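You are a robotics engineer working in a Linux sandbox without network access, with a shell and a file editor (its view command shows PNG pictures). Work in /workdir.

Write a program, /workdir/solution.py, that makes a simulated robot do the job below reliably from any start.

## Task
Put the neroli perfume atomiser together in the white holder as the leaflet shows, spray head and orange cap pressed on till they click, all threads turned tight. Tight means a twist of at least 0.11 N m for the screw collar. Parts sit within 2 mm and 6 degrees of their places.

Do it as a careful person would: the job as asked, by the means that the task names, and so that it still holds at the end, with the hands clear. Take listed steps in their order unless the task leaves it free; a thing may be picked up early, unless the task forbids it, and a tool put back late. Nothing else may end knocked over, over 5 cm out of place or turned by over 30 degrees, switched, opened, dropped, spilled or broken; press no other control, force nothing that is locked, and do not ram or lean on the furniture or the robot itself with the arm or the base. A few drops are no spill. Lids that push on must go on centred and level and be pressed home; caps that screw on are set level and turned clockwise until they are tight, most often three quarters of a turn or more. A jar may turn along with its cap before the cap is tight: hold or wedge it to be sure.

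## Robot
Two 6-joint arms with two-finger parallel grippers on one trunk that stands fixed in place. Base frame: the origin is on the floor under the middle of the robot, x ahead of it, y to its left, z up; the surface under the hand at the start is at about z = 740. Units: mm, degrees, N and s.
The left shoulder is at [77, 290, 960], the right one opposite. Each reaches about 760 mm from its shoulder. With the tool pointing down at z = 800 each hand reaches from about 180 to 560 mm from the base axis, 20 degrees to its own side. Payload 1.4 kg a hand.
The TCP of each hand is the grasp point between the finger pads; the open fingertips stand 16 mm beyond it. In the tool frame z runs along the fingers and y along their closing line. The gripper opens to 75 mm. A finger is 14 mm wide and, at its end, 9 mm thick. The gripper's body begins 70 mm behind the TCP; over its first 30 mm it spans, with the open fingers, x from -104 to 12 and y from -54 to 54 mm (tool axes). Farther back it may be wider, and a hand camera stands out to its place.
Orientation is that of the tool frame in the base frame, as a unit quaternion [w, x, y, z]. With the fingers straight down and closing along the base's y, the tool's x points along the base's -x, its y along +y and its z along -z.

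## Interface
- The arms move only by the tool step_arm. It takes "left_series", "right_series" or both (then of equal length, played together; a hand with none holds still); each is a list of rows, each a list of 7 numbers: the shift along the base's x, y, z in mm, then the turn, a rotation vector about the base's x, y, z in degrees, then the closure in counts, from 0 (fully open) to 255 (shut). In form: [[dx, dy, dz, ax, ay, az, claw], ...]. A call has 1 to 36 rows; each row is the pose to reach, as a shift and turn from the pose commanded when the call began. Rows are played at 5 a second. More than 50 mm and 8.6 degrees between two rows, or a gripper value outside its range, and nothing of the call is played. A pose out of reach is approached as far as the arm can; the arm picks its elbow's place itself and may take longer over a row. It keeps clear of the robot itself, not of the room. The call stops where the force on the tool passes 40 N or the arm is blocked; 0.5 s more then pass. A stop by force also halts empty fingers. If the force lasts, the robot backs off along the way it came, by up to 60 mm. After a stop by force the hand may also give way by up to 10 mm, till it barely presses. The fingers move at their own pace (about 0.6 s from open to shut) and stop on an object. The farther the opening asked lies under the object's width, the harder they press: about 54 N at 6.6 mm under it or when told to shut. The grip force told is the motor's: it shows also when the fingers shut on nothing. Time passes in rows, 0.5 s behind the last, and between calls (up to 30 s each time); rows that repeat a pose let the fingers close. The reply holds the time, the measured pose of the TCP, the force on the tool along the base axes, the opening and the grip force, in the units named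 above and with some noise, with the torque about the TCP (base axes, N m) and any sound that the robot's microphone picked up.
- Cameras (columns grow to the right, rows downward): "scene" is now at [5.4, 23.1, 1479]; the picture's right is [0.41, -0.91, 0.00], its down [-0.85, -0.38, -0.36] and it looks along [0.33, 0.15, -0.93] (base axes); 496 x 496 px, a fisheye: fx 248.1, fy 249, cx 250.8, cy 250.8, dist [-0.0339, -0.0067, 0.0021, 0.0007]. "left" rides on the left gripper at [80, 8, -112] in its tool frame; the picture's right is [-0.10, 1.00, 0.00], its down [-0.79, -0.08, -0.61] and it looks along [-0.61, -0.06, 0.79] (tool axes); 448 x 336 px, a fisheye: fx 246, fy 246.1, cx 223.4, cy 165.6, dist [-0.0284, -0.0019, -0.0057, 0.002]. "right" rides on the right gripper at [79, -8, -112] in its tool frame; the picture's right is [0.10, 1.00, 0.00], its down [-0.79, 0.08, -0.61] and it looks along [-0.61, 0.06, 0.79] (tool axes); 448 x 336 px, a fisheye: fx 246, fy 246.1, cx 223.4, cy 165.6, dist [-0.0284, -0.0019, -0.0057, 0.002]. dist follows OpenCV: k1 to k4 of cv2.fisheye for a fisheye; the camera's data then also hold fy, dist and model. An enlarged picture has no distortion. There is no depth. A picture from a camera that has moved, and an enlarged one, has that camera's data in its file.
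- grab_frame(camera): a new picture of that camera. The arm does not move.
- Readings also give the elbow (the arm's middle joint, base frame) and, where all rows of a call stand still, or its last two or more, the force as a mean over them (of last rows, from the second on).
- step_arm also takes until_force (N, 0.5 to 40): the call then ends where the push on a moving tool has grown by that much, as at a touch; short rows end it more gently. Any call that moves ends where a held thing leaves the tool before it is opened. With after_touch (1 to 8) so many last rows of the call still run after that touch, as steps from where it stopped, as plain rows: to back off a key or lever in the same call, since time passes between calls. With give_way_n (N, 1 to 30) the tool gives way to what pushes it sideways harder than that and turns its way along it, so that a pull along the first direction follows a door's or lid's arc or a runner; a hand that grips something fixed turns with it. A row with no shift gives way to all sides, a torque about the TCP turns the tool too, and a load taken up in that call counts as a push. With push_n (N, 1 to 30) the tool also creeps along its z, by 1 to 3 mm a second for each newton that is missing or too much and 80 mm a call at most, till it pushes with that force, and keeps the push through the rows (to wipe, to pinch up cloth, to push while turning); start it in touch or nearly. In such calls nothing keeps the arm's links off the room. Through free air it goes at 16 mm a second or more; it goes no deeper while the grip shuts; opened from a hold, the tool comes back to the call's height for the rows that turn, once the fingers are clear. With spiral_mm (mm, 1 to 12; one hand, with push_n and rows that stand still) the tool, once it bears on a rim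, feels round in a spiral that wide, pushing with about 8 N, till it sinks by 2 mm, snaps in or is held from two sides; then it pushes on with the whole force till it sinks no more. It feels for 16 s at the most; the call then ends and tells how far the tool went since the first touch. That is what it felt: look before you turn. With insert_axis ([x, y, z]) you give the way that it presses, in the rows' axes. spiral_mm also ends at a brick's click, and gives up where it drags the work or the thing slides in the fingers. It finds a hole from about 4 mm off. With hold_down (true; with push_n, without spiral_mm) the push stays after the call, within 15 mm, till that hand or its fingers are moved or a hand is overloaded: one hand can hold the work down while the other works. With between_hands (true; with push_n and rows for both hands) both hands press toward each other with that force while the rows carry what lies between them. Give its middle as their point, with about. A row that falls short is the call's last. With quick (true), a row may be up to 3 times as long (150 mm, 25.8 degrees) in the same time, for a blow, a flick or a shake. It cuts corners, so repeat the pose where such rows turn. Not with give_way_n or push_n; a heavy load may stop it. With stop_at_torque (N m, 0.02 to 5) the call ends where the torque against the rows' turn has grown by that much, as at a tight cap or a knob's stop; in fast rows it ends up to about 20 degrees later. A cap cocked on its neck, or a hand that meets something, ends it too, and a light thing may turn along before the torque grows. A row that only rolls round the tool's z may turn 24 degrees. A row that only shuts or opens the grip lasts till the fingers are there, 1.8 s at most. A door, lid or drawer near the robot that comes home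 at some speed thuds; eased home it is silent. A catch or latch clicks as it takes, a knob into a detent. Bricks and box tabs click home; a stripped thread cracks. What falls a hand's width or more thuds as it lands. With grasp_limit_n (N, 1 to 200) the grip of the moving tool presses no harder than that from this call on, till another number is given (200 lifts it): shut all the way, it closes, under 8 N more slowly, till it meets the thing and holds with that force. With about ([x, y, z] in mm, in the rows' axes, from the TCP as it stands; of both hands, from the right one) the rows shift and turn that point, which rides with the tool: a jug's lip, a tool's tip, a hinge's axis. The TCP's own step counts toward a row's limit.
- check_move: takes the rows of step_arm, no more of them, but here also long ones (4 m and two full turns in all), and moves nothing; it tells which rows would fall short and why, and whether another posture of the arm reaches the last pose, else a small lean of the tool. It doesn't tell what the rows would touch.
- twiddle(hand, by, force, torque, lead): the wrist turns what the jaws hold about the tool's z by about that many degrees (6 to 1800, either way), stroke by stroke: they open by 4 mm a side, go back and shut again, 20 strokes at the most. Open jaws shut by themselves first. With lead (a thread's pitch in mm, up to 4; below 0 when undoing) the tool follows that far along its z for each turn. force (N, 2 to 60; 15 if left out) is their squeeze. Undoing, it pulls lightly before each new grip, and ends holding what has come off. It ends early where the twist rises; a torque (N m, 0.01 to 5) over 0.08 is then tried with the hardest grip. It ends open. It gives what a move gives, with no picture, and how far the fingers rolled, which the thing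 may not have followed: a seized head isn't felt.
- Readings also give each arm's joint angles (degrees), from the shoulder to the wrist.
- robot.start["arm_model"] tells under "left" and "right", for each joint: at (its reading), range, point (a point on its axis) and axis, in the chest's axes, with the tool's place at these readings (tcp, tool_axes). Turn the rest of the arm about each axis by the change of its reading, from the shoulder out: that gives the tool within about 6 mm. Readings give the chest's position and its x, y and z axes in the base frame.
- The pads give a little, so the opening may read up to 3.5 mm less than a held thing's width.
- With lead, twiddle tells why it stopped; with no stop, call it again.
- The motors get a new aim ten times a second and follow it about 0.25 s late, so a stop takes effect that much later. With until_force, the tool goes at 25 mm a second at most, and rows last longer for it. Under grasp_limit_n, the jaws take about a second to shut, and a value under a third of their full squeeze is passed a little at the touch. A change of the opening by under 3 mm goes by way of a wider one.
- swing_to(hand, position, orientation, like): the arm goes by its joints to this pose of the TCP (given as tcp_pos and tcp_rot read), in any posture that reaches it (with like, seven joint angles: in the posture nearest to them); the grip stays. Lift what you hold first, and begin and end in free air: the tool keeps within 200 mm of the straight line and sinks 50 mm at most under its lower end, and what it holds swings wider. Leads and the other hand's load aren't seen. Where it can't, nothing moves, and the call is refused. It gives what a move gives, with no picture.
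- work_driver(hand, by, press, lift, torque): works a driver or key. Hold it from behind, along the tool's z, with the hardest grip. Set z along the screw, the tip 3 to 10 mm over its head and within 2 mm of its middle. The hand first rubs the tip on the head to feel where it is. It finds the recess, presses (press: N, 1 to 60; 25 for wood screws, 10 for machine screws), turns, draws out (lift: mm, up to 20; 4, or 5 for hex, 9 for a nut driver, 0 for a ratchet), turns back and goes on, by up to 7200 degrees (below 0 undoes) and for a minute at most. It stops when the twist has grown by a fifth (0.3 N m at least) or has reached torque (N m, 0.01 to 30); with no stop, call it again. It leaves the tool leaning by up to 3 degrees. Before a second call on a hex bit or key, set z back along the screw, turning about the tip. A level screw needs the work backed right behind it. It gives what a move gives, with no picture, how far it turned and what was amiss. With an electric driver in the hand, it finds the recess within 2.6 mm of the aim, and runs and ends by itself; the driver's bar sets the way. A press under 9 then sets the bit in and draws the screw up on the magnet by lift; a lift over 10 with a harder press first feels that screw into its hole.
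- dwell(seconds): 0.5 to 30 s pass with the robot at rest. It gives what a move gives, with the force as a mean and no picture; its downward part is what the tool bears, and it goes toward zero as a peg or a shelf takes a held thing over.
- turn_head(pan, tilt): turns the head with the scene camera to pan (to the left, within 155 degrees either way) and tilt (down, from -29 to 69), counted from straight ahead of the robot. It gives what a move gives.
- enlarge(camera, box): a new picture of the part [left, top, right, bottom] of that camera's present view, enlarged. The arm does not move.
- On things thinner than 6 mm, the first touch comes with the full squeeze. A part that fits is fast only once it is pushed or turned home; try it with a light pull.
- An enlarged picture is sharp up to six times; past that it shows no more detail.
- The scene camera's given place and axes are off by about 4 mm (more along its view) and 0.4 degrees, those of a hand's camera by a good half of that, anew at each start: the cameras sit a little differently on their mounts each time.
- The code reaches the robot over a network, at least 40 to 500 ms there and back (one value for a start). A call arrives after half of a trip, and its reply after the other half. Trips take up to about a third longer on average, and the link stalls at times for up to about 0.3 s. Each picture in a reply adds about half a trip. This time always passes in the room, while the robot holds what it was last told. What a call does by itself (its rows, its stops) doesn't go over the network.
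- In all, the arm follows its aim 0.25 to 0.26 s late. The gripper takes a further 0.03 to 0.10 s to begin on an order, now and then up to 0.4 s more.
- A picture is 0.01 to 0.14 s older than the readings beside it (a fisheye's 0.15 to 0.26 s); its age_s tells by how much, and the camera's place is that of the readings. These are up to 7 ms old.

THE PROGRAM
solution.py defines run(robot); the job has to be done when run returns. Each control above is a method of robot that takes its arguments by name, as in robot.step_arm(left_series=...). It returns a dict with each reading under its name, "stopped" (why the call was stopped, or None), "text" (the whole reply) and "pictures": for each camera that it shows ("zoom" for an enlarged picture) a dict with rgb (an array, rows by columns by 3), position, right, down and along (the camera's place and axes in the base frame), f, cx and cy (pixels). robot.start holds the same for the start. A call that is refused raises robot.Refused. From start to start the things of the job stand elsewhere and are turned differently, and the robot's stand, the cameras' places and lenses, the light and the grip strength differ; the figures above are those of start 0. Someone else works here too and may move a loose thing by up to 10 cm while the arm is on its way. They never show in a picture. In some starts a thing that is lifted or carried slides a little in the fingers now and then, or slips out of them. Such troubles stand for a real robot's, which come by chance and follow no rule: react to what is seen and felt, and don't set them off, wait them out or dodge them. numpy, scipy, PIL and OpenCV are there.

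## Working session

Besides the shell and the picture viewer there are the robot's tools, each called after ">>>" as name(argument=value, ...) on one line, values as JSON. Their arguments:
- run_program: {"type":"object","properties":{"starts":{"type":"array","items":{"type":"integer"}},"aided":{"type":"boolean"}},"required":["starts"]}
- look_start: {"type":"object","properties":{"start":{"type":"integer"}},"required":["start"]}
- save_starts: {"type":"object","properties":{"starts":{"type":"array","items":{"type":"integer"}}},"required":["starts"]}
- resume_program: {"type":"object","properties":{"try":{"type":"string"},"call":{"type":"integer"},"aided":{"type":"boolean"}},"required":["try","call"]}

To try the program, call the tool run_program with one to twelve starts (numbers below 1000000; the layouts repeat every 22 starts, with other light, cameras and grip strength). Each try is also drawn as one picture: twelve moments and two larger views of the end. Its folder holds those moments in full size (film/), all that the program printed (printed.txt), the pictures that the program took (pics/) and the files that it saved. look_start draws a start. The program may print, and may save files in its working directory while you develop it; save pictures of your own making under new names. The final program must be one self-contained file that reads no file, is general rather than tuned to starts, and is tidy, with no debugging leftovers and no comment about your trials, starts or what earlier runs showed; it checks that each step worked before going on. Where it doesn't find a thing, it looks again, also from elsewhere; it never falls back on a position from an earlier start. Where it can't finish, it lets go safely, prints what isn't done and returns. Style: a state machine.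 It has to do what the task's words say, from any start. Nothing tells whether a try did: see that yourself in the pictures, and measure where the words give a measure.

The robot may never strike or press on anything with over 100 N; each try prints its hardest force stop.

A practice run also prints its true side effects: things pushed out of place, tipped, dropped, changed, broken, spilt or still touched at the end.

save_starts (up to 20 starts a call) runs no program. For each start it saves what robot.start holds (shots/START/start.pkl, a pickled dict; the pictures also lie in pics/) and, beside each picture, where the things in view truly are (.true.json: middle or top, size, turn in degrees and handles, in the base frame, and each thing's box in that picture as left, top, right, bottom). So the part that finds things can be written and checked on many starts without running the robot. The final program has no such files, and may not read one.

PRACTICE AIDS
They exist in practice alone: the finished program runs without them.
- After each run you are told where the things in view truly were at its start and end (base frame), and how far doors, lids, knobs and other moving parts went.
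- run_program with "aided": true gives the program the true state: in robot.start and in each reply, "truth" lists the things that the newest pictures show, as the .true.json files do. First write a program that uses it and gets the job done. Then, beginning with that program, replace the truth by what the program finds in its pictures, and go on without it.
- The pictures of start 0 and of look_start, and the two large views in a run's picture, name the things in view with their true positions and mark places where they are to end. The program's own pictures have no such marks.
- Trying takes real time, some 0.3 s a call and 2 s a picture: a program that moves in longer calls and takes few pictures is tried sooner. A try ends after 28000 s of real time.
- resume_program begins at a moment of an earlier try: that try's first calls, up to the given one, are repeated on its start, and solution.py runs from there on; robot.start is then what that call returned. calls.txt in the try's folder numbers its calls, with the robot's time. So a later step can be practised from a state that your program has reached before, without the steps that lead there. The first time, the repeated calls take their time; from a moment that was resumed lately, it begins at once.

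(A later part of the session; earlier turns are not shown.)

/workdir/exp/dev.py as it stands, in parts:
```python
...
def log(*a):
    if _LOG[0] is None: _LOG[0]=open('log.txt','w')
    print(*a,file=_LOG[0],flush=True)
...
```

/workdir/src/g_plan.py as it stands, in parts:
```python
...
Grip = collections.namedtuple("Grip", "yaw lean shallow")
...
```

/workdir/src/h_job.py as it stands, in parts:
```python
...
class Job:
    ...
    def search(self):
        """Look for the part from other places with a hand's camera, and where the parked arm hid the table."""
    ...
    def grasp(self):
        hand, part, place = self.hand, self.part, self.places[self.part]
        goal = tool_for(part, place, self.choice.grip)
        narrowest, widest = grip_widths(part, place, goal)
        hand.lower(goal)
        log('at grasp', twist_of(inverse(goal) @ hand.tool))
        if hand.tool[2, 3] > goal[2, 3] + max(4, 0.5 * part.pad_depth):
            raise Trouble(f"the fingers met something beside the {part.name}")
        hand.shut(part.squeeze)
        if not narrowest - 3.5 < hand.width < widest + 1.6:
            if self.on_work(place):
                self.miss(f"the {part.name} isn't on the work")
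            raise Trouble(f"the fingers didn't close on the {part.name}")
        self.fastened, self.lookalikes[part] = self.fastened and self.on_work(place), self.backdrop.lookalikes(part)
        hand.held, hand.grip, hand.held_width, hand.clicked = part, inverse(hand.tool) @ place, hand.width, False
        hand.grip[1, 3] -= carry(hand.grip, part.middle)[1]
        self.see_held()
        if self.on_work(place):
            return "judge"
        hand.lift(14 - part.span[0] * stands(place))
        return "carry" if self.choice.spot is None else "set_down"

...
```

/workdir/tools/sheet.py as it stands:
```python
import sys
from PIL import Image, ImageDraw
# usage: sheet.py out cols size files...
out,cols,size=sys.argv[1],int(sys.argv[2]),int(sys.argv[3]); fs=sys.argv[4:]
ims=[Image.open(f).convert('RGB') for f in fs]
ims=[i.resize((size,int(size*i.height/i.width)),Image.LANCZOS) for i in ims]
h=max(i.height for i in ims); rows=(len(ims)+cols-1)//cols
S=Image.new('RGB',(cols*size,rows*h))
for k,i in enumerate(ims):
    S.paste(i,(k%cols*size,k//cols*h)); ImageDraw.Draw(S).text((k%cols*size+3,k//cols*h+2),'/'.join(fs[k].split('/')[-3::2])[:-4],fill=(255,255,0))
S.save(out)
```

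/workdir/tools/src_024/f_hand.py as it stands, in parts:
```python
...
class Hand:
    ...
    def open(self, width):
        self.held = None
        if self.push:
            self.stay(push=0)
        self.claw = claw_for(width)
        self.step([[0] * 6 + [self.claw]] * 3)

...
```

>>> run_program(starts=[100,101,102,103,104,105,106,107,110,113], aided=true)

```text
start 100: the program ran to its end; ended at 866 s after 601 calls; force stops 0; side effects: none; picture: runs/025_start100/film.png
truly, at the start (base frame, mm): neroli flask middle [613.0, -7.0, 780.0], turned 94.0 degrees; spray pump middle [556.0, 160.0, 797.0], turned -93.0 degrees; screw collar middle [454.0, -183.0, 748.0], turned 135.0 degrees; perfume overcap middle [547.0, 91.0, 761.0], turned -71.0 degrees; red lipstick refill middle [436.0, 296.0, 779.0], turned -90.0 degrees; pink lipstick refill middle [484.0, 296.0, 779.0], turned -90.0 degrees; orange lipstick refill middle [436.0, 344.0, 779.0], turned -90.0 degrees; refill holder middle [460.0, 320.0, 754.0], turned -90.0 degrees; purple lipstick refill middle [484.0, 344.0, 779.0], turned -90.0 degrees; pump holder middle [556.0, 160.0, 781.0], turned -93.0 degrees; cream header sign middle [580.0, 290.0, 795.0], turned -90.0 degrees; slotted sign holder middle [580.0, 290.0, 749.0], turned -90.0 degrees
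truly, at the end (base frame, mm): neroli flask middle [470.0, 25.0, 788.0], turned -90.0 degrees; spray pump middle [470.0, 26.0, 804.0], turned -110.0 degrees; screw collar middle [470.0, 25.0, 826.0], turned -175.0 degrees; perfume overcap middle [470.0, 25.0, 842.0], turned -58.0 degrees; orange lipstick refill middle [436.0, 344.0, 779.0], turned -90.0 degrees; red lipstick refill middle [436.0, 296.0, 779.0], turned -90.0 degrees; purple lipstick refill middle [484.0, 344.0, 779.0], turned -90.0 degrees; refill holder middle [460.0, 320.0, 754.0], turned -90.0 degrees; black tester stand middle [470.0, 640.0, 753.0], turned -90.0 degrees; cream header sign middle [580.0, 290.0, 795.0], turned -90.0 degrees
DROP flask
109 carry the flask slipped in the fingers
DROP orange cap
534 carry the orange cap slipped in the fingers
Done: the atomiser is put together.

start 101: the program ran to its end; ended at 1140 s after 723 calls; force stops 0; side effects: none; picture: runs/025_start101/film.png
truly, at the start (base frame, mm): neroli flask middle [323.0, -377.0, 780.0], turned 78.0 degrees; spray pump middle [572.0, -376.0, 797.0], turned -120.0 degrees; screw collar middle [483.0, -105.0, 748.0], turned 105.0 degrees; spray head middle [408.0, -234.0, 747.0], turned 54.0 degrees; perfume overcap middle [506.0, -499.0, 761.0], turned 157.0 degrees; supply carton middle [269.0, -813.0, 785.0], turned -131.0 degrees; red lipstick refill middle [659.0, -99.0, 779.0], turned -135.0 degrees
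truly, at the end (base frame, mm): neroli flask middle [492.0, -315.0, 788.0], turned -137.0 degrees; spray pump middle [492.0, -314.0, 804.0], turned -94.0 degrees; screw collar middle [492.0, -315.0, 826.0], turned 79.0 degrees; spray head middle [385.0, -262.0, 747.0], turned 84.0 degrees; perfume overcap middle [506.0, -499.0, 761.0], turned 157.0 degrees; supply carton middle [269.0, -813.0, 785.0], turned -131.0 degrees
DROP flask
51 carry the flask slipped in the fingers
DROP spray head
558 carry the spray head slipped in the fingers
719 plan 16 tries to reach the spray head failed
Not done: still to be fitted are the spray head, the orange cap.

start 102: the program ran to its end; ended at 620 s after 412 calls; force stops 0; side effects: none; picture: runs/025_start102/film.png
truly, at the start (base frame, mm): neroli flask middle [471.0, -157.0, 780.0], turned 43.0 degrees; spray pump middle [527.0, -194.0, 797.0], turned -131.0 degrees; screw collar middle [404.0, -412.0, 748.0], turned 46.0 degrees; spray head middle [496.0, -317.0, 747.0], turned 75.0 degrees; perfume overcap middle [551.0, -290.0, 761.0], turned 103.0 degrees; pump holder middle [527.0, -194.0, 781.0], turned -131.0 degrees; leaflet middle [667.0, -452.0, 873.0], turned -134.0 degrees
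truly, at the end (base frame, mm): neroli flask middle [456.0, -279.0, 788.0], turned 43.0 degrees; spray pump middle [455.0, -279.0, 804.0], turned -139.0 degrees; screw collar middle [456.0, -279.0, 826.0], turned -19.0 degrees; spray head middle [496.0, -317.0, 747.0], turned 75.0 degrees; perfume overcap middle [551.0, -290.0, 761.0], turned 103.0 degrees; supply carton middle [233.0, -778.0, 785.0], turned -131.0 degrees
DROP flask
55 carry the flask slipped in the fingers
249 approach the collar isn't where it was seen
DROP collar
287 carry the collar slipped in the fingers
Not done: still to be fitted are the spray head, the orange cap.

start 103: the program ran to its end; ended at 1150 s after 848 calls; force stops 0; side effects: none; picture: runs/025_start103/film.png
truly, at the start (base frame, mm): neroli flask middle [570.0, 7.0, 780.0], turned 35.0 degrees; spray pump middle [513.0, 84.0, 797.0], turned -98.0 degrees; screw collar middle [449.0, -155.0, 748.0], turned -73.0 degrees; spray head middle [546.0, -220.0, 747.0], turned 30.0 degrees; perfume overcap middle [605.0, -64.0, 761.0], turned -16.0 degrees; red lipstick refill middle [436.0, 246.0, 779.0], turned -90.0 degrees; pump holder middle [513.0, 84.0, 781.0], turned -98.0 degrees; orange lipstick refill middle [436.0, 294.0, 779.0], turned -90.0 degrees; pink lipstick refill middle [484.0, 246.0, 779.0], turned -90.0 degrees; refill holder middle [460.0, 270.0, 754.0], turned -90.0 degrees; purple lipstick refill middle [484.0, 294.0, 779.0], turned -90.0 degrees; cream header sign middle [580.0, 240.0, 795.0], turned -90.0 degrees; slotted sign holder middle [580.0, 240.0, 749.0], turned -90.0 degrees
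truly, at the end (base frame, mm): neroli flask middle [470.0, -26.0, 788.0], turned 90.0 degrees; spray pump middle [470.0, -26.0, 804.0], turned -2.0 degrees; screw collar middle [470.0, -26.0, 826.0], turned -62.0 degrees; perfume overcap middle [470.0, -26.0, 842.0], turned 20.0 degrees; orange lipstick refill middle [436.0, 294.0, 779.0], turned -90.0 degrees; red lipstick refill middle [436.0, 246.0, 779.0], turned -90.0 degrees; purple lipstick refill middle [484.0, 294.0, 779.0], turned -90.0 degrees; refill holder middle [460.0, 270.0, 754.0], turned -90.0 degrees; pink lipstick refill middle [484.0, 246.0, 779.0], turned -90.0 degrees; black tester stand middle [470.0, 590.0, 753.0], turned -90.0 degrees
DROP flask
53 carry the flask slipped in the fingers
DROP pump
215 carry the pump slipped in the fingers
270 insert the right hand met something on its way
333 verify the holder isn't seen
489 screw the right hand met something on its way
DROP orange cap
721 carry the orange cap slipped in the fingers
Done: the atomiser is put together.

start 104: the program ran to its end; ended at 1367 s after 835 calls; force stops 0; side effects: none; picture: runs/025_start104/film.png
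truly, at the start (base frame, mm): neroli flask middle [425.0, -421.0, 780.0], turned 61.0 degrees; screw collar middle [279.0, -409.0, 748.0], turned -52.0 degrees; spray head middle [459.0, -369.0, 747.0], turned 54.0 degrees; perfume overcap middle [411.0, -333.0, 761.0], turned -172.0 degrees; pump holder middle [477.0, -225.0, 781.0], turned -148.0 degrees; red lipstick refill middle [553.0, -64.0, 779.0], turned -135.0 degrees; leaflet middle [602.0, -556.0, 873.0], turned -130.0 degrees; orange lipstick refill middle [587.0, -30.0, 779.0], turned -135.0 degrees; pink lipstick refill middle [587.0, -98.0, 779.0], turned -135.0 degrees; refill holder middle [587.0, -64.0, 754.0], turned -135.0 degrees; cream header sign middle [651.0, -170.0, 795.0], turned -135.0 degrees; purple lipstick refill middle [621.0, -64.0, 779.0], turned -135.0 degrees; slotted sign holder middle [651.0, -170.0, 749.0], turned -135.0 degrees
truly, at the end (base frame, mm): neroli flask middle [385.0, -279.0, 788.0], turned -135.0 degrees; spray pump middle [385.0, -279.0, 804.0], turned -162.0 degrees; screw collar middle [216.0, -364.0, 748.0], turned -43.0 degrees; spray head middle [1037.0, 102.0, 747.0], turned 172.0 degrees; perfume overcap middle [418.0, -326.0, 761.0], turned -171.0 degrees; supply carton middle [163.0, -778.0, 785.0], turned -131.0 degrees
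DROP flask
54 carry the flask slipped in the fingers
95 set_down the flask slipped in the fingers
134 grasp the flask slipped in the fingers
234 carry the flask slipped in the fingers
466 carry the holder isn't seen
471 carry the holder isn't seen
476 carry the holder isn't seen
545 grasp the fingers met something beside the collar
583 grasp the fingers met something beside the collar
622 grasp the fingers met something beside the collar
659 grasp the fingers met something beside the collar
698 grasp the fingers met something beside the collar
737 grasp the fingers met something beside the collar
775 grasp the fingers met something beside the collar
814 grasp the fingers met something beside the collar
835 plan 16 tries to reach the collar failed
Not done: still to be fitted are the collar, the spray head, the orange cap.

start 105: the program ran to its end; ended at 1511 s after 989 calls; force stops 0; side effects: none; picture: runs/025_start105/film.png
truly, at the start (base frame, mm): neroli flask middle [484.0, -99.0, 780.0], turned -37.0 degrees; spray pump middle [541.0, 171.0, 797.0], turned -69.0 degrees; screw collar middle [472.0, 58.0, 748.0], turned 37.0 degrees; perfume overcap middle [590.0, -52.0, 761.0], turned -128.0 degrees; orange lipstick refill middle [486.0, 344.0, 779.0], turned -90.0 degrees; red lipstick refill middle [486.0, 296.0, 779.0], turned -90.0 degrees; purple lipstick refill middle [534.0, 344.0, 779.0], turned -90.0 degrees; refill holder middle [510.0, 320.0, 754.0], turned -90.0 degrees; black tester stand middle [520.0, 640.0, 753.0], turned -90.0 degrees; pink lipstick refill middle [534.0, 296.0, 779.0], turned -90.0 degrees
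truly, at the end (base frame, mm): neroli flask middle [510.0, 24.0, 788.0], turned -88.0 degrees; spray pump middle [560.0, -51.0, 745.0], turned 166.0 degrees; screw collar middle [472.0, 58.0, 748.0], turned 37.0 degrees; spray head middle [574.0, 242.0, 747.0], turned 109.0 degrees; perfume overcap middle [590.0, -52.0, 761.0], turned -128.0 degrees; orange lipstick refill middle [486.0, 344.0, 779.0], turned -90.0 degrees; purple lipstick refill middle [534.0, 344.0, 779.0], turned -90.0 degrees; refill holder middle [510.0, 320.0, 754.0], turned -90.0 degrees
DROP flask
56 carry the flask slipped in the fingers
237 insert the left hand met something on its way
254 carry the holder isn't seen
458 set_down the left hand met something on its way
500 approach what was taken for the flask is something else
841 approach the pump isn't where it was seen
902 insert the pump isn't seen in the fingers
910 carry the pump isn't seen in the fingers
917 carry the pump isn't seen in the fingers
926 carry the pump isn't seen in the fingers
933 carry the pump isn't seen in the fingers
940 carry the pump isn't seen in the fingers
948 carry the pump isn't seen in the fingers
951 regain 6 tries to carry the pump failed
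Not done: still to be fitted are the pump, the collar, the spray head, the orange cap.

start 106: the program ran to its end; ended at 1377 s after 1179 calls; force stops 0; side effects: none; picture: runs/025_start106/film.png
truly, at the start (base frame, mm): neroli flask middle [526.0, 20.0, 780.0], turned -88.0 degrees; spray pump middle [582.0, 103.0, 797.0], turned -79.0 degrees; screw collar middle [447.0, -110.0, 748.0], turned 172.0 degrees; spray head middle [445.0, -67.0, 747.0], turned 32.0 degrees; perfume overcap middle [487.0, -164.0, 761.0], turned 37.0 degrees; red lipstick refill middle [436.0, 296.0, 779.0], turned -90.0 degrees; pink lipstick refill middle [484.0, 296.0, 779.0], turned -90.0 degrees; orange lipstick refill middle [436.0, 344.0, 779.0], turned -90.0 degrees; pump holder middle [582.0, 103.0, 781.0], turned -79.0 degrees; refill holder middle [460.0, 320.0, 754.0], turned -90.0 degrees; purple lipstick refill middle [484.0, 344.0, 779.0], turned -90.0 degrees; cream header sign middle [580.0, 290.0, 795.0], turned -90.0 degrees; slotted sign holder middle [580.0, 290.0, 749.0], turned -90.0 degrees
truly, at the end (base frame, mm): neroli flask middle [546.0, 24.0, 767.0], turned -123.0 degrees; screw collar middle [574.0, 3.0, 754.0], turned -38.0 degrees; spray head middle [342.0, 105.0, 747.0], turned 146.0 degrees; perfume overcap middle [487.0, -164.0, 761.0], turned 37.0 degrees; orange lipstick refill middle [436.0, 344.0, 779.0], turned -90.0 degrees; red lipstick refill middle [436.0, 296.0, 779.0], turned -90.0 degrees; purple lipstick refill middle [484.0, 344.0, 779.0], turned -90.0 degrees; refill holder middle [460.0, 320.0, 754.0], turned -90.0 degrees; pink lipstick refill middle [484.0, 296.0, 779.0], turned -90.0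 degrees; black tester stand middle [470.0, 640.0, 753.0], turned -90.0 degrees; cream header sign middle [580.0, 290.0, 795.0], turned -90.0 degrees
DROP flask
57 carry the flask slipped in the fingers
DROP spray head
511 carry the spray head slipped in the fingers
1149 insert 26 tries to insert the spray head failed
Not done: still to be fitted are the spray head, the orange cap.

start 107: the program ran to its end; ended at 1506 s after 950 calls; force stops 0; side effects: none; picture: runs/025_start107/film.png
truly, at the start (base frame, mm): neroli flask middle [401.0, -182.0, 780.0], turned 12.0 degrees; spray pump middle [592.0, -372.0, 797.0], turned -152.0 degrees; screw collar middle [389.0, -512.0, 748.0], turned 1.0 degrees; perfume overcap middle [400.0, -422.0, 761.0], turned -59.0 degrees; pump holder middle [592.0, -372.0, 781.0], turned -152.0 degrees; red lipstick refill middle [659.0, -99.0, 779.0], turned -135.0 degrees
truly, at the end (base frame, mm): neroli flask middle [491.0, -314.0, 788.0], turned 45.0 degrees; spray pump middle [491.0, -314.0, 804.0], turned -139.0 degrees; screw collar middle [429.0, -223.0, 753.0], turned 92.0 degrees; spray head middle [734.0, -307.0, 747.0], turned -177.0 degrees; perfume overcap middle [400.0, -422.0, 761.0], turned -59.0 degrees; supply carton middle [269.0, -813.0, 785.0], turned -131.0 degrees
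DROP flask
49 carry the flask slipped in the fingers
DROP collar
258 carry the collar slipped in the fingers
944 survey 16 tries to find the collar failed
Not done: still to be fitted are the collar, the spray head, the orange cap.

start 110: the program ran to its end; ended at 1097 s after 695 calls; force stops 0; side effects: none; picture: runs/025_start110/film.png
truly, at the start (base frame, mm): neroli flask middle [563.0, 60.0, 780.0], turned 51.0 degrees; spray pump middle [434.0, 204.0, 797.0], turned -115.0 degrees; screw collar middle [414.0, 69.0, 748.0], turned -117.0 degrees; spray head middle [453.0, -268.0, 747.0], turned -108.0 degrees; perfume overcap middle [522.0, -202.0, 761.0], turned -14.0 degrees; pump holder middle [434.0, 204.0, 781.0], turned -115.0 degrees; red lipstick refill middle [436.0, 296.0, 779.0], turned -90.0 degrees; pink lipstick refill middle [484.0, 296.0, 779.0], turned -90.0 degrees; orange lipstick refill middle [436.0, 344.0, 779.0], turned -90.0 degrees; refill holder middle [460.0, 320.0, 754.0], turned -90.0 degrees; purple lipstick refill middle [484.0, 344.0, 779.0], turned -90.0 degrees; cream header sign middle [580.0, 290.0, 795.0], turned -90.0 degrees; slotted sign holder middle [580.0, 290.0, 749.0], turned -90.0 degrees; supply carton middle [665.0, -485.0, 785.0], turned -86.0 degrees
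truly, at the end (base frame, mm): neroli flask middle [470.0, 25.0, 788.0], turned -90.0 degrees; spray pump middle [471.0, 25.0, 804.0], turned -144.0 degrees; screw collar middle [470.0, 25.0, 826.0], turned -69.0 degrees; spray head middle [471.0, 25.0, 849.0], turned -39.0 degrees; perfume overcap middle [578.0, -243.0, 761.0], turned 86.0 degrees; orange lipstick refill middle [436.0, 344.0, 779.0], turned -90.0 degrees; red lipstick refill middle [436.0, 296.0, 779.0], turned -90.0 degrees; purple lipstick refill middle [484.0, 344.0, 779.0], turned -90.0 degrees; refill holder middle [460.0, 320.0, 754.0], turned -90.0 degrees; pink lipstick refill middle [484.0, 296.0, 779.0], turned -90.0 degrees; pump holder middle [434.0, 204.0, 781.0], turned -115.0 degrees; black tester stand middle [470.0, 640.0, 753.0], turned -90.0 degrees; cream header sign middle [580.0, 290.0, 795.0], turned -90.0 degrees
DROP flask
53 carry the flask slipped in the fingers
333 grasp the fingers didn't close on the collar
507 approach the spray head isn't where it was seen
DROP orange cap
597 carry the orange cap slipped in the fingers
689 plan 16 tries to reach the orange cap failed
Not done: still to be fitted are the orange cap.

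start 113: the program ran to its end; ended at 1879 s after 1183 calls; force stops 1, the hardest at 40 N; side effects: none; picture: runs/025_start113/film.png
truly, at the start (base frame, mm): neroli flask middle [424.0, -215.0, 780.0], turned -147.0 degrees; screw collar middle [286.0, -346.0, 748.0], turned -56.0 degrees; spray head middle [573.0, -306.0, 747.0], turned -136.0 degrees; perfume overcap middle [516.0, -464.0, 761.0], turned 152.0 degrees; pump holder middle [537.0, -181.0, 781.0], turned -96.0 degrees; red lipstick refill middle [588.0, -99.0, 779.0], turned -135.0 degrees; orange lipstick refill middle [622.0, -65.0, 779.0], turned -135.0 degrees; pink lipstick refill middle [622.0, -133.0, 779.0], turned -135.0 degrees; refill holder middle [622.0, -99.0, 754.0], turned -135.0 degrees; purple lipstick refill middle [656.0, -99.0, 779.0], turned -135.0 degrees
truly, at the end (base frame, mm): neroli flask middle [421.0, -315.0, 788.0], turned -136.0 degrees; screw collar middle [421.0, -315.0, 826.0], turned 8.0 degrees; perfume overcap middle [421.0, -315.0, 842.0], turned -48.0 degrees; supply carton middle [198.0, -813.0, 785.0], turned -131.0 degrees
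DROP flask
50 carry the flask slipped in the fingers
77 approach the right hand met something on its way
111 approach the right hand was stopped on its way
191 approach the right hand met something on its way
241 approach the right hand met something on its way
271 approach the right hand met something on its way
DROP pump
482 carry the pump slipped in the fingers
502 approach what was taken for the pump is something else
521 approach what was taken for the pump is something else
641 grasp the pump isn't on the work
676 approach what was taken for the pump is something else
708 grasp the pump isn't seen in the fingers
DROP orange cap
997 carry the orange cap slipped in the fingers
Done: the atomiser is put together.
```

```bash
cd /workdir; cat > tools/nar.py <<'E'
# narrative of a run: tools/py tools/nar.py 025_start101 from to [f]
import sys,re
d=sys.argv[1]; a=int(sys.argv[2]) if len(sys.argv)>2 else 0; b=int(sys.argv[3]) if len(sys.argv)>3 else 9999; fits=len(sys.argv)>4
n=0; part=''; line=''
def num(m): return f'{float(m.group(0)):.1f}'.rstrip('0').rstrip('.') if abs(float(m.group(0)))>=1 else f'{float(m.group(0)):.2f}'
def sq(s):
    s=re.sub(r'np\.float64\(([^)]*)\)',r'\1',s); s=s.replace('array','').replace('Grip(yaw=','G(').replace('lean=','').replace(', shallow=False','').replace('shallow=True','sh')
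    s=re.sub(r'-?\d+\.\d+',num,s); s=re.sub(r'\s+',' ',s).replace('[ ','[').replace(' ]',']').replace('. ',' ').replace('.]',']').replace(',','')
    return s.strip()
for l in open(f'/workdir/runs/{d}/log.txt'):
    m=re.match(r'== (\d+) (\w+) (.*?) t=',l)
    if m:
        n=int(m[1]); part=m[3]
        if a<=n<=b: line+=f' {m[2]}@{n}'
        continue
    if not a<=n<=b or re.match(r'  \d+ [lr] ',l): continue
    if re.match(r'  \d+ fit ',l):
        if not fits: continue
        l=re.sub(r' sig=.*dist=',' r',l)
    if re.match(r'  \d+ locate ',l):
        if f'locate {part} at' not in l: continue
        w=re.search(r'(?:\)|None) (\d\.\d\d) ',l)
        if w and float(w[1])<.3: line+='.'; continue
        l=re.sub(r'locate .*? at \[.*?\] ->','loc',l)
    if l.startswith(('clearing None','at grasp','hover','stroke')) and not fits: continue
    print(line.strip()+' | '+sq(l) if line else '   '+sq(l)); line=''
print(line)
E
tools/py tools/nar.py 025_start101 550; tools/py tools/nar.py 025_start110 590
```

```text
carry@552 | DROP spray head [404.9 -236.1 808.6] 22.8
   TROUBLE the spray head slipped in the fingers
regain@558 survey@563 | 572 loc (([441  -268.1 747]) -180 180) 0.96 ([445 -271 747] -23 180)
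plan@572 | plan (50 'right' G(138 40) -16.7 40 ([460. -420])) tilt 180
approach@573 | 575 loc (([439.5 -265.2 747]) -180 180) 0.81 ([445 -271 747] -23 180)
grasp@582 set_down@594 | set down (740.4 754.7) 178.9
survey@610 | 615 loc (([465.6 -420.6 747]) 180 180) 0.95 ([470 -423 747] 3 180)
plan@620 | plan (47.9 'right' G(150 22) -18.4 22 ([420. -420])) tilt 180
approach@621 | 623 loc (([465.5 -420.4 747.1]) -28 91) 0.80 ([470 -423 747] 3 180)
plan@624 | plan (31.6 'right' G(0 22) 57.1 22.8 ([380. -260])) tilt 90.8
approach@624 | 625 loc (([465.3 -421  747.1]) 151 91) 0.78 ([470 -423 747] 3 180)
grasp@631 set_down@640 | set down (739.7 754.7) 85.8
survey@655 | 661 loc (([380.6 -258.9 747]) -180 180) 0.91 ([385 -262 747] 84 180)
plan@666 | plan (48.1 'right' G(150 15) -18.4 15 ([420. -420])) tilt 180
approach@667 | 669 loc (([379.4 -258.2 747]) 180 180) 0.77 ([385 -262 747] 84 180)
plan@674 | plan (2.7 'right' G(336 15) 324 15 None) tilt 0.00
approach@675 | 677 loc (([378.7 -258.1 747]) -180 180) 0.78 ([385 -262 747] 84 180)
plan@678 | plan (48.1 'right' G(150 15) -18.4 15 ([420. -420])) tilt 180
approach@678 | 679 loc (([378.9 -258  747]) 180 180) 0.79 ([385 -262 747] 84 180)
plan@684 | plan (2.7 'right' G(336 15) 324 15 None) tilt 0.00
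approach@685 plan@687 | plan (48.1 'right' G(150 15) -18.4 15 ([420. -420])) tilt 180
approach@687 plan@692 | plan (2.7 'right' G(336 15) 324 15 None) tilt 0.01
approach@693 plan@695 | plan (48.1 'right' G(150 15) -18.4 15 ([420. -420])) tilt 180
approach@695 plan@700 | plan (2.7 'right' G(336 15) 324 15 None) tilt 0.01
approach@701 plan@703 | plan (48.1 'right' G(150 15) -18.4 15 ([420. -420])) tilt 180
approach@703 plan@708 | plan (2.7 'right' G(336 15) 324 15 None) tilt 0.02
approach@709 plan@711 | plan (48.1 'right' G(150 15) -18.4 15 ([420. -420])) tilt 180
approach@711 plan@716 | plan (2.7 'right' G(336 15) 324 15 None) tilt 0.02
approach@717 plan@719 | TROUBLE 16 tries to reach the spray head failed
 give_up@719 finish@722 report@723
carry@591 | DROP orange cap [512.9 -208.3 817.1] 0.00
   TROUBLE the orange cap slipped in the fingers
regain@597 survey@601 | 609 loc (([571.2 -237.4 761.3]) -180 180) 0.75 ([578 -243 761] 86 180)
plan@609 | plan (40.2 'right' G(84 -26) 98.8 50 ([340. 20])) tilt 180
approach@610 | 612 loc (([573.3 -238.6 761.3]) -180 180) 0.63 ([578 -243 761] 86 180)
plan@617 | plan (3.6 'right' G(336 29) 36 29 None) tilt 0.03
approach@618 | 621 loc (([574.5 -241  761.3]) -180 180) 0.69 ([578 -243 761] 86 180)
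plan@622 | plan (40.4 'right' G(84 -26) 98.8 50 ([340. 20])) tilt 180
approach@622 | 624 loc (([573.9 -241.6 761.3]) -180 180) 0.63 ([578 -243 761] 86 180)
plan@629 | plan (3.6 'right' G(336 29) 36 29 None) tilt 0.02
approach@630 plan@633 | plan (40.5 'right' G(84 -26) 98.8 50 ([340. 20])) tilt 180
approach@633 plan@639 | plan (3.6 'right' G(336 29) 36 29 None) tilt 0.05
approach@640 plan@643 | plan (40.5 'right' G(84 -26) 98.8 50 ([340. 20])) tilt 179.9
approach@643 plan@649 | plan (3.6 'right' G(336 29) 36 29.1 None) tilt 0.06
approach@650 plan@653 | plan (40.5 'right' G(84 -26) 98.8 50 ([340. 20])) tilt 179.9
approach@653 plan@659 | plan (3.6 'right' G(336 29) 36 29.1 None) tilt 0.08
approach@660 plan@663 | plan (40.5 'right' G(84 -26) 98.8 50 ([340. 20])) tilt 179.9
approach@663 plan@669 | plan (3.6 'right' G(336 29) 36 29.1 None) tilt 0.09
approach@670 plan@673 | plan (40.5 'right' G(84 -26) 98.8 50 ([340. 20])) tilt 179.9
approach@673 plan@679 | plan (3.6 'right' G(336 29) 36 29.1 None) tilt 0.10
approach@680 plan@683 | plan (40.5 'right' G(84 -26) 98.8 50 ([340. 20])) tilt 179.9
approach@683 plan@689 | TROUBLE 16 tries to reach the orange cap failed
 give_up@689 finish@694 report@695
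```

```bash
cd /workdir; ls runs/025_start101/ov_6[0-9][0-9]* runs/025_start110/ov_6[0-2]* | tr '\n' ' '; a=runs/025_start101; b=runs/025_start110; tools/py tools/sheet.py /tmp/a.png 4 380 $a/ov_624_0.jpg $a/ov_630_0.jpg $a/ov_670_0.jpg $a/ov_674_0.jpg $b/ov_613_0.jpg $b/ov_617_0.jpg $b/ov_622_0.jpg $b/ov_629_0.jpg
```

```text
runs/025_start101/ov_624_0.jpg runs/025_start101/ov_626_0.jpg runs/025_start101/ov_630_0.jpg runs/025_start101/ov_630_1.jpg runs/025_start101/ov_637_0.jpg runs/025_start101/ov_638_0.jpg runs/025_start101/ov_644_0.jpg runs/025_start101/ov_670_0.jpg runs/025_start101/ov_674_0.jpg runs/025_start101/ov_678_0.jpg runs/025_start101/ov_680_0.jpg runs/025_start101/ov_684_0.jpg runs/025_start101/ov_687_0.jpg runs/025_start101/ov_687_1.jpg runs/025_start101/ov_688_0.jpg runs/025_start101/ov_692_0.jpg runs/025_start101/ov_695_0.jpg runs/025_start101/ov_695_1.jpg runs/025_start101/ov_696_0.jpg runs/025_start110/ov_613_0.jpg runs/025_start110/ov_613_1.jpg runs/025_start110/ov_617_0.jpg runs/025_start110/ov_622_0.jpg runs/025_start110/ov_622_1.jpg runs/025_start110/ov_625_0.jpg runs/025_start110/ov_629_0.jpg 
```

View /tmp/a.png

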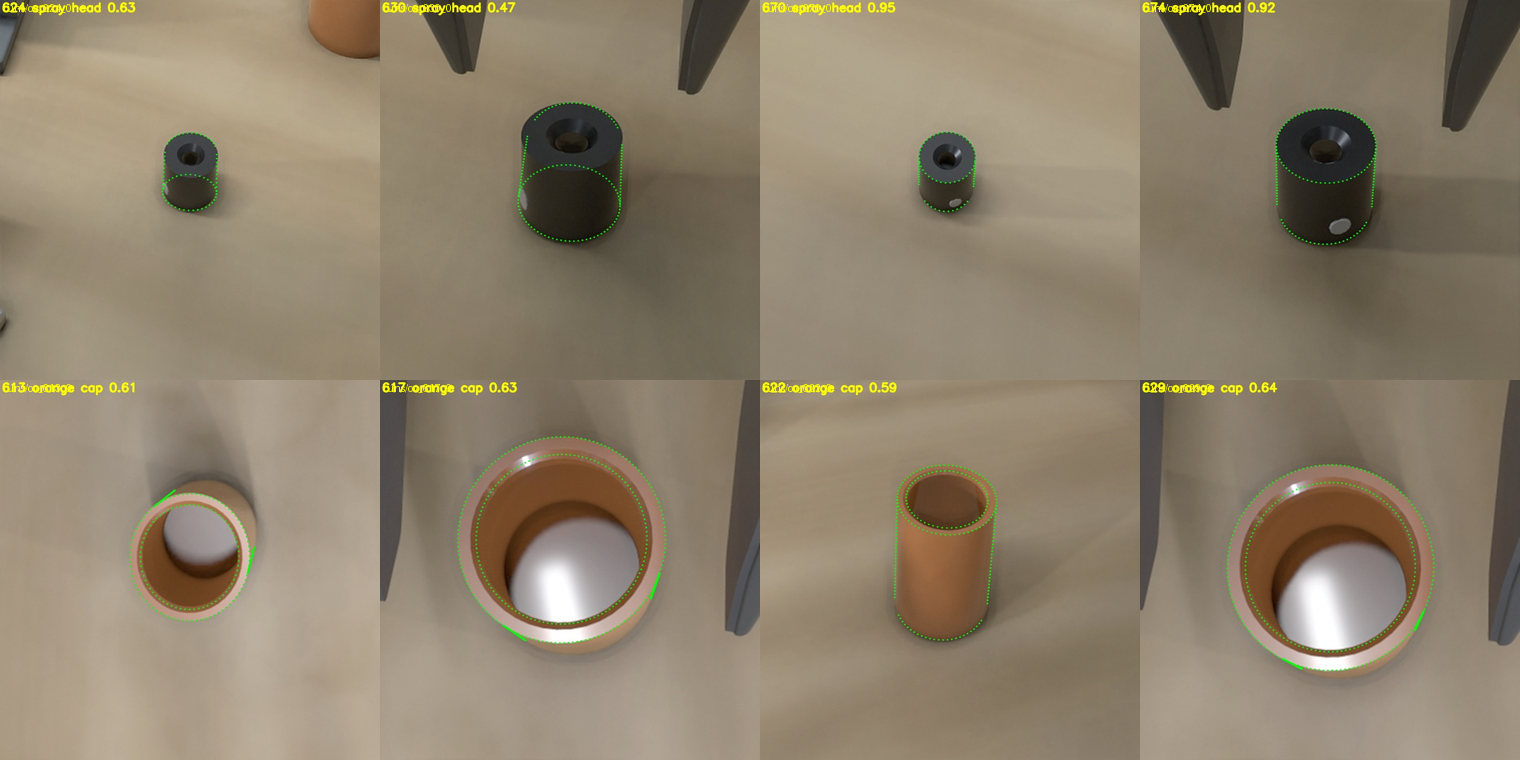

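```bash
cd /workdir; tools/py tools/nar.py 025_start104 40 600 | cut -c1-200
```

```text
carry@48 | DROP flask [435.7 -428.7 829.4] 0.00
   TROUBLE the flask slipped in the fingers
regain@54 survey@58 | 70 loc (([465.8 -339.3 763.1]) 70 91) 0.64 ([462 -337 762] -110 90)
. plan@76 | plan (40.2 'right' G(0 8 sh) 68.4 9.1 ([300. -220])) tilt 91.1
approach@77 | 80 loc (([464.7 -338.8 762.4]) 70 90) 0.75 ([462 -337 762] -110 90)
grasp@85 set_down@93 | TROUBLE the flask slipped in the fingers
regain@95 survey@98 | 110 loc (([406.3 -124.7 755.4]) -149 90) 0.70 ([405 -121 755] -59 90)
plan@115 | plan (20.1 'right' G(180 51) -65.9 -34 ([340. -380])) tilt 90.4
approach@116 | 118 loc (([406.8 -123.8 755.2]) -149 90) 0.82 ([405 -121 755] -59 90)
grasp@124 | TROUBLE the flask slipped in the fingers
regain@134 survey@141 | 153 loc (([399.8 -128.1 755.2]) -149 90) 0.72 ([398 -125 755] -59 90)
plan@158 | plan (26 'right' G(180 51) -65.9 -34 ([340. -380])) tilt 90.1
approach@159 | 161 loc (([401.2 -125.5 755.1]) -149 90) 0.82 ([398 -125 755] -59 90)
grasp@166 set_down@178 | set down (743.3 825.4) 1.6
survey@194 | 199 loc (([347  -387.6 780.5]) 24 0) 0.65 ([344 -383 780] -156 0)
plan@211 | plan (5.9 'right' G(270 0) -44.8 0.00 None) tilt 0.00
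approach@212 | 214 loc (([344.2 -384.6 780.5]) 25 0) 0.71 ([344 -383 780] -156 0)
grasp@219 carry@233 | TROUBLE the flask slipped in the fingers
regain@234 survey@237 | 248 loc (([386.3 -368.6 772.5]) 49 74) 0.43 ([379 -360 778] -86 68)
. plan@255 | plan (26.2 'right' G(0 -14 sh) -66.7 50 ([460. -420])) tilt 74.1
approach@256 | 259 loc (([386.9 -361.6 763.4]) -130 89) 0.44 ([379 -360 778] -86 68)
plan@260 | plan (26 'right' G(180 51 sh) 120.6 -34 ([380. -180])) tilt 88.9
approach@260 | 262 loc (([377.1 -368.3 776.8]) -133 111) 0.46 ([379 -360 778] -86 68)
plan@263 | plan (31.4 'right' G(180 29) 19.8 6.9 ([500. -340])) tilt 112.1
approach@263 | 265 loc (([395.4 -357.6 765.6]) 50 85) 0.47 ([379 -360 778] -86 68)
plan@266 | plan (49.9 'right' G(0 35 sh) 126.6 28.9 ([460. -100])) tilt 83.9
approach@266 grasp@273 set_down@281 | set down (736.3 785.2) 86.6
survey@297 | 303 loc (([468.4 -111.7 763.8]) 126 92) 0.64 ([467 -110 762] 126 90)
plan@315 | plan (22 'left' G(180 51) 25.6 -34 ([300. 20])) tilt 91.7
approach@319 | 321 loc (([464  -92.7 762.6]) 127 89) 0.79 ([467 -110 762] 126 90)
grasp@328 set_down@342 | set down (739.8 824.2) 4.4
survey@362 | 367 loc (([301.1 15.5 780.5]) 27 0) 0.59 ([300 18 780] 26 0)
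plan@379 | plan (7.2 'right' G(90 35) 315.2 35 None) tilt 0.00
approach@380 | 383 loc (([300  24.3 780.5]) 27 0) 0.73 ([300 18 780] 26 0)
grasp@389 carry@401 insert@407 judge@418 | inserted 1.5 [0.50 -1.4 -19.4 -0.10 0.90 179.9] pump [103.3 -26.4]
release@420 verify@425 | placed flask -20.2
survey@427 | 432 loc (([480.2 -228.3 797]) 32 0) 0.89 ([477 -225 797] -148 0)
plan@443 | plan (2 'right' G(336 22) 0 22 None) tilt 0.00
approach@444 grasp@450 carry@462 | TROUBLE the holder isn't seen
regain@466 carry@469 | TROUBLE the holder isn't seen
regain@471 carry@474 | TROUBLE the holder isn't seen
regain@476 carry@479 insert@483 judge@506 | inserted 1.8 [1.5 -1.1 58.6 -0.10 -0.80 -21.6] pump [106.9 -27.7]
release@508 verify@512 | placed pump 61.7
survey@514 | 519 loc (([217.7 -367.8 747.7]) 0 0) 0.86 ([216 -364 748] -43 0)
plan@528 | plan (11.5 'right' G(342 -14) 43.4 -14 ([300. -220])) tilt 0.00
approach@529 | 531 loc (([212.2 -366.7 747.7]) 180 180) 0.84 ([216 -364 748] -43 0)
plan@532 | plan (37.1 'right' G(156 -26) 68.4 50 ([300. -220])) tilt 180
approach@532 | 534 loc (([213.3 -366.8 747.7]) -180 180) 0.88 ([216 -364 748] -43 0)
grasp@540 | TROUBLE the fingers met something beside the collar
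regain@545 survey@552 | 557 loc (([217.5 -367.7 747.7]) 0 0) 0.89 ([216 -364 748] -43 0)
plan@566 | plan (12.6 'right' G(18 -14) 43.4 -14 ([300. -220])) tilt 0.00
approach@567 | 569 loc (([212.5 -368.6 747.7]) 180 180) 0.82 ([216 -364 748] -43 0)
plan@570 | plan (38.6 'right' G(180 -26) 68.4 50 ([300. -220])) tilt 180
approach@570 | 572 loc (([212.4 -368.4 747.7]) 180 180) 0.87 ([216 -364 748] -43 0)
grasp@578 | TROUBLE the fingers met something beside the collar
regain@583 survey@590 | 595 loc (([217.8 -367.8 747.7]) 0 0) 0.92 ([216 -364 748] -43 0)
```

```bash
cd /workdir; tools/py tools/nar.py 025_start105 40 | cut -c1-200 | head -110
```

```text
carry@50 | DROP flask [471 -100 831.7] 0.00
   TROUBLE the flask slipped in the fingers
regain@56 survey@59 | 71 loc (([531.6 -180.1 762.8]) -58 91) 0.62 ([537 -176 762] 121 90)
. plan@72 | plan (32.8 'right' G(0 22) 98.4 23.1 ([380. 60])) tilt 91.1
approach@73 | 75 loc (([533  -182.1 763.3]) -58 92) 0.77 ([537 -176 762] 121 90)
grasp@80 set_down@92 | set down (743.7 789.7) 88.6
survey@109 | 115 loc (([382  60.9 762.7]) 98 90) 0.67 ([385 63 762] -81 90)
plan@123 | plan (17.7 'left' G(180 51) 45.3 -34 ([340. 140])) tilt 89.8
approach@126 | 128 loc (([381.2 56.9 762.6]) -81 91) 0.86 ([385 63 762] -81 90)
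plan@129 | plan (19.7 'right' G(180 51) -11.3 -34 ([260. -140])) tilt 90.6
approach@132 | 135 loc (([379.6 56.3 762.9]) 99 91) 0.88 ([385 63 762] -81 90)
plan@136 | plan (17.9 'left' G(180 51) 45.3 -34 ([340. 140])) tilt 90.8
approach@138 | 141 loc (([382.1 45  762.2]) -82 90) 0.84 ([385 63 762] -81 90)
plan@142 | plan (19.6 'right' G(180 51) -11.3 -34 ([260. -140])) tilt 90.2
approach@144 grasp@151 set_down@163 | set down (758 842.3) 3.8
survey@177 | 182 loc (([275.1 -140.2 780.5]) 168 0) 0.49 ([274 -134 780] 167 180)
plan@190 | plan (3.8 'left' G(90 29) 359.7 29 None) tilt 0.00
approach@190 | 193 loc (([259.1 -165.1 780.5]) 167 0) 0.51 ([274 -134 780] 167 180)
plan@194 | plan (4.6 'left' G(90 29) 359.7 29 None) tilt 0.00
approach@194 | 196 loc (([261.7 -159.9 780.5]) 167 0) 0.49 ([274 -134 780] 167 180)
grasp@203 carry@221 insert@228 | TROUBLE the left hand met something on its way
regain@237 carry@244 | TROUBLE the holder isn't seen
regain@254 put_aside@257 set_down@257 | set down (762.6 805.6) 80.5
survey@271 | 278 loc (([400.8 -3.3 780.5]) 48 0) 0.56 ([405 0.00 780] -132 180)
plan@286 | plan (3.3 'left' G(270 29) -0.33 29 None) tilt 0.00
approach@287 | 289 loc (([398.8 -2.7 780.5]) 48 0) 0.57 ([405 0.00 780] -132 180)
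grasp@294 carry@309 insert@315 judge@328 | inserted 3.4 [0.80 -3.3 3.2 -0.70 0.10 0.20] pump [146.2 -20.8]
back_off@330 insert@333 judge@346 | inserted 3.8 [-1.2 -3.6 3 -0.40 0 0.40] pump [146.2 -20.8]
back_off@348 insert@350 judge@363 | inserted 3.6 [-0.50 -3.5 2.9 -0.40 0.40 -0.20] pump [146.2 -20.8]
back_off@365 insert@367 judge@381 | inserted 3.4 [0.10 -3.4 3.2 -0.80 0.20 0.10] pump [146.2 -20.8]
back_off@383 insert@388 judge@407 | inserted 3.6 [-0.10 -3.6 2.8 -0 0.40 -0] pump [146.2 -20.8]
back_off@409 insert@412 judge@426 | inserted 3.6 [-0.40 -3.6 3.2 -0.80 0.30 0] pump [146.2 -20.8]
back_off@428 insert@434 judge@449 | inserted 4.1 [-1.8 -3.7 2.9 -0.40 0.30 -0] pump [146.2 -20.8]
back_off@451 insert@457 put_aside@457 set_down@457 | TROUBLE the left hand met something on its way
regain@458 put_aside@462 set_down@462 | set down (756.5 838.5) 1.8
survey@476 | 483 loc (([381.4 -52.3 780.5]) 40 0) 0.54 ([378 -48 780] -139 180)
plan@491 | plan (7.3 'left' G(270 35) -0.33 35 None) tilt 0.00
approach@492 | 495 loc (([414.8 -107.8 757.3]) -52 88) 0.56 ([378 -48 780] -139 180)
plan@496 | plan (20.7 'right' G(0 -26) 48.4 50 ([380. 60])) tilt 88.4
approach@498. | TROUBLE what was taken for the flask is something else
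regain@500 survey@503 | 515 loc (([382  -52  780.5]) 41 0) 0.56 ([378 -48 780] -139 180)
plan@515 | plan (7.3 'left' G(270 35) -0.33 35 None) tilt 0.00
approach@515 | 518 loc (([374.1 -51.8 780.5]) 41 0) 0.55 ([378 -48 780] -139 180)
grasp@523 carry@538 insert@544 judge@564 | inserted 1.1 [0.40 -1 -22.6 0.10 -0.30 0.20] pump [146.2 -20.8]
release@566 verify@571 | placed flask -22.3
survey@573 | 580 loc (([538.2 167.4 797]) 111 0) 0.88 ([541 171 797] -69 0)
plan@587 | plan (3.7 'left' G(228 35) 324 35 None) tilt 0.00
approach@588 grasp@595 carry@606 insert@612 judge@633 | inserted 5.3 [-3.2 -4.3 64.3 -3.2 1.8 6.3] pump [146.8 -21]
back_off@635 insert@640 judge@676 | inserted 4.3 [1.1 -4.1 60.7 -3.4 1.6 6.6] pump [146.8 -21]
back_off@678 insert@681 judge@700 | inserted 7.5 [-3.9 -6.5 60 -2.9 1.8 6.5] pump [146.8 -21]
back_off@702 insert@708 judge@739 | inserted 3.7 [0.90 -3.6 61.3 -0.30 -0.60 6.4] pump [146.8 -21]
back_off@741 insert@744 judge@759 | inserted 1.4 [-0.40 -1.3 62.3 -1.6 0.70 6.5] pump [146.8 -21]
release@761 verify@766 | placed pump None
survey@769. | 784 loc (([626  97.9 748.2]) -168 90) 0.74 ([629 102 745] -82 84)
plan@784 | plan (39.1 'left' G(180 29) -41.6 28.8 ([420. -20])) tilt 90.2
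approach@785 | 788 loc (([618.8 96.8 751.7]) -168 85) 0.77 ([629 102 745] -82 84)
grasp@793 set_down@802 | set down (734.7 774.5) 73.8
survey@818 | 824 loc (([429.4 -32.8 752.5]) 137 77) 0.63 ([439 -31 745] -137 84)
plan@831 | plan (17.8 'left' G(180 45) 80 -31.8 None) tilt 76.8
approach@832 | 835 loc (([425.7 -26.1 752.4]) 136 77) 0.53 ([439 -31 745] -137 84)
   TROUBLE the pump isn't where it was seen
regain@841 survey@847. | 860 loc (([427.1 -31.8 758.1]) 140 76) 0.77 ([439 -31 745] -137 84)
plan@860 | plan (23.7 'left' G(180 51) 216 -25.5 None) tilt 76.5
approach@861 | 865 loc (([435.2 -34  749.1]) 138 89) 0.43 ([439 -31 745] -137 84)
grasp@871 carry@879 insert@891 | TROUBLE the pump isn't seen in the fingers
regain@902 carry@905 | TROUBLE the pump isn't seen in the fingers
regain@910 carry@913 | TROUBLE the pump isn't seen in the fingers
regain@917 carry@922 | TROUBLE the pump isn't seen in the fingers
regain@926 carry@929 | TROUBLE the pump isn't seen in the fingers
regain@933 carry@936 | TROUBLE the pump isn't seen in the fingers
regain@940 carry@943 | TROUBLE the pump isn't seen in the fingers
regain@948 | TROUBLE 6 tries to carry the pump failed
 give_up@951 finish@984 report@989
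```

```bash
cd /workdir; tools/py tools/nar.py 025_start106 500 | cut -c1-170 | grep -v "^back_off" | head -36; echo; tools/py tools/nar.py 025_start107 250 | cut -c1-170 | head -50
```

```text
carry@505 | DROP spray head [437.2 -61.1 811] 0.70
   TROUBLE the spray head slipped in the fingers
regain@511 survey@516 | 525 loc (([457.6 -92  747.2]) -122 88) 0.66 ([457 -91 747] 149 90)
plan@525 | plan (18.8 'right' G(180 51) 292 -37.3 None) tilt 88.3
approach@526 | 528 loc (([457.8 -95.6 747.3]) -121 93) 0.78 ([457 -91 747] 149 90)
grasp@537 carry@545 insert@557 judge@569 | inserted 1.4 [-0.10 0.50 84.9 -0.10 -0.50 -158.2] pump [-0.50 -0.80]
survey@724 | 731 loc (([342.5 108.5 747.1]) -125 90) 0.85 ([341 106 747] 146 90)
plan@736 | plan (18.3 'right' G(180 51) 292 -38.5 None) tilt 89.5
approach@737 | 740 loc (([348.5 113.8 747.4]) -124 93) 0.82 ([341 106 747] 146 90)
grasp@747 carry@754 insert@766 judge@776 | inserted 0.89 [0.20 -0.40 67.6 -1.9 0.60 -157.2] pump [-0.50 -0.80]
press@778 | pressed 11 False
press@798 | pressed 11 False
press@819 | pressed 11 False
press@841 | pressed 11 False
press@860 | pressed 11 False
press@881 | pressed 11 False
press@898 | pressed 11 False
press@916 | pressed 11 False
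survey@948 | 954 loc (([377.6 -13.1 747.2]) -114 88) 0.73 ([377 -14 747] 156 90)
plan@959 | plan (17.8 'right' G(180 51) 292 -37.5 None) tilt 88.5
approach@960 | 963 loc (([381.4 -14.6 747.2]) -114 92) 0.81 ([377 -14 747] 156 90)
grasp@970 carry@978 insert@990 judge@1001 | inserted 2.8 [-1.6 1.8 69.8 -0.70 0.80 -157.8] pump [-0.50 -0.80]
press@1003 | pressed 11 False
press@1025 | pressed 11 False
press@1045 | pressed 11 False
press@1062 | pressed 11 False
press@1084 | pressed 11 False
press@1103 | pressed 11 False
press@1122 | pressed 11 False
press@1142 | pressed 11 False
give_up@1149 put_aside@1149 set_down@1149 | set down (741.4 755.5) 89.7
 finish@1175 report@1179

carry@252 | DROP collar [389.3 -518 810.9] 54.2
   TROUBLE the collar slipped in the fingers
regain@258 survey@263 | 273 loc (([363.7 -463  747.7]) 180 180) 0.77 ([372 -466 748] 106 180)
plan@273 | plan (36.7 'right' G(216 45) -65.5 -34 ([300. -260])) tilt 180
approach@274 | 276 loc (([361.8 -461.9 747.7]) -180 180) 0.75 ([372 -466 748] 106 180)
grasp@282 set_down@290 | set down (740.7 770.9) 100.5
survey@307 | 312 loc (([302.1 -260.7 755.8]) 115 101) 0.74 ([312 -263 753] 20 101)
plan@318 | plan (30.1 'left' G(180 45) -51.3 33.9 ([380. -100])) tilt 101.1
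approach@322 | 325 loc (([300.4 -252.9 755]) 116 99) 0.84 ([312 -263 753] 20 101)
grasp@330 set_down@339 | set down (738 766.4) 88.5
survey@362 | 368 loc (([378.3 -100.5 752.7]) 129 96) 0.56 ([387 -102 753] 36 101)
plan@374 | plan (29.8 'left' G(180 35) -45 29.3 ([420. -60])) tilt 95.7
approach@375 | 377 loc (([374.2 -92.5 755.1]) 129 100) 0.82 ([387 -102 753] 36 101)
grasp@382 set_down@395 | set down (737.6 766.6) 94.2
survey@410 | 416 loc (([420  -62.6 752.7]) 136 100) 0.76 ([428 -64 753] 43 101)
plan@422 | plan (29.7 'left' G(180 35) -51.3 25.1 ([380. -100])) tilt 99.9
approach@423 | 425 loc (([414  -55.7 755.1]) 136 100) 0.85 ([428 -64 753] 43 101)
grasp@431 set_down@443 | set down (739.4 767.4) 89.7
survey@459 | 465 loc (([386.3 -97.9 754.6]) 136 95) 0.58 ([395 -99 752] 34 101)
plan@471 | plan (29.7 'left' G(180 29) -55 24.4 ([340. -100])) tilt 94.6
approach@472 | 475 loc (([381.9 -91.7 755.1]) 134 100) 0.76 ([395 -99 752] 34 101)
grasp@480 set_down@490 | set down (762.7 792) 95.3
survey@497. | 510 loc (([319.4 -69.1 747.7]) 180 180) 0.87 ([327 -70 748] -10 180)
plan@510 | plan (36.7 'left' G(126 45) 51.6 -34 ([380. -60])) tilt 180
approach@511 | 513 loc (([315  -64.3 747.7]) -180 180) 0.76 ([327 -70 748] -10 180)
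grasp@519 set_down@527 | set down (740.1 770.3) 100.3
survey@545 | 552 loc (([382.5 -64  755.3]) -128 101) 0.62 ([392 -65 752] 131 101)
plan@558 | plan (28.6 'right' G(180 22) 12.5 10.8 ([420. -220])) tilt 101.2
approach@559 | 562 loc (([380.8 -64.1 755.2]) -128 101) 0.83 ([392 -65 752] 131 101)
grasp@567 set_down@577 | set down (740.1 768.2) 89.4
survey@592 | 597 loc (([417.8 -220.6 754.8]) -167 96) 0.62 ([428 -223 753] 92 101)
plan@603 | plan (28.6 'right' G(180 15) 16.7 8.7 ([460. -180])) tilt 96.3
approach@604 | 606 loc (([416.3 -221.2 755.2]) -167 101) 0.73 ([428 -223 753] 92 101)
grasp@611 set_down@620 | set down (740.4 769.5) 94.2
survey@635 | 640 loc (([460.9 -180.4 755.7]) -162 101) 0.76 ([471 -182 753] 97 101)
plan@646 | plan (28.4 'right' G(180 22) 12.5 11.1 ([420. -220])) tilt 100.9
approach@647 | 649 loc (([460  -180.4 755.7]) -163 101) 0.80 ([471 -182 753] 97 101)
grasp@655 set_down@665 | set down (740.4 768.4) 90.1
survey@681 | 686 loc (([418.5 -219.9 754.8]) -167 97) 0.61 ([429 -222 753] 92 101)
plan@692 | plan (28.6 'right' G(180 22) 16.7 15.3 ([460. -180])) tilt 96.7
approach@693 | 695 loc (([416.9 -220  755.2]) -167 101) 0.77 ([429 -222 753] 92 101)
grasp@700 set_down@710 | set down (739.8 768.8) 93.8
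survey@724 | 729 loc (([459  -179.9 755]) -163 101) 0.75 ([469 -182 752] 97 101)
plan@735 | plan (28.4 'right' G(180 22) 12.5 11.5 ([420. -220])) tilt 100.5
approach@736 | 738 loc (([457.6 -179.8 755]) -163 101) 0.77 ([469 -182 752] 97 101)
grasp@743 set_down@752 | set down (740.4 768.5) 90.5
survey@769 | 774 loc (([418.8 -219.8 754.7]) -167 96) 0.61 ([429 -222 753] 92 101)
plan@780 | plan (28.6 'right' G(180 15) 16.7 9.2 ([460. -180])) tilt 95.8
approach@781 | 783 loc (([417.5 -219.7 755.2]) -167 101) 0.79 ([429 -222 753] 92 101)
grasp@789 set_down@798 | set down (740.1 769.3) 94.9
```

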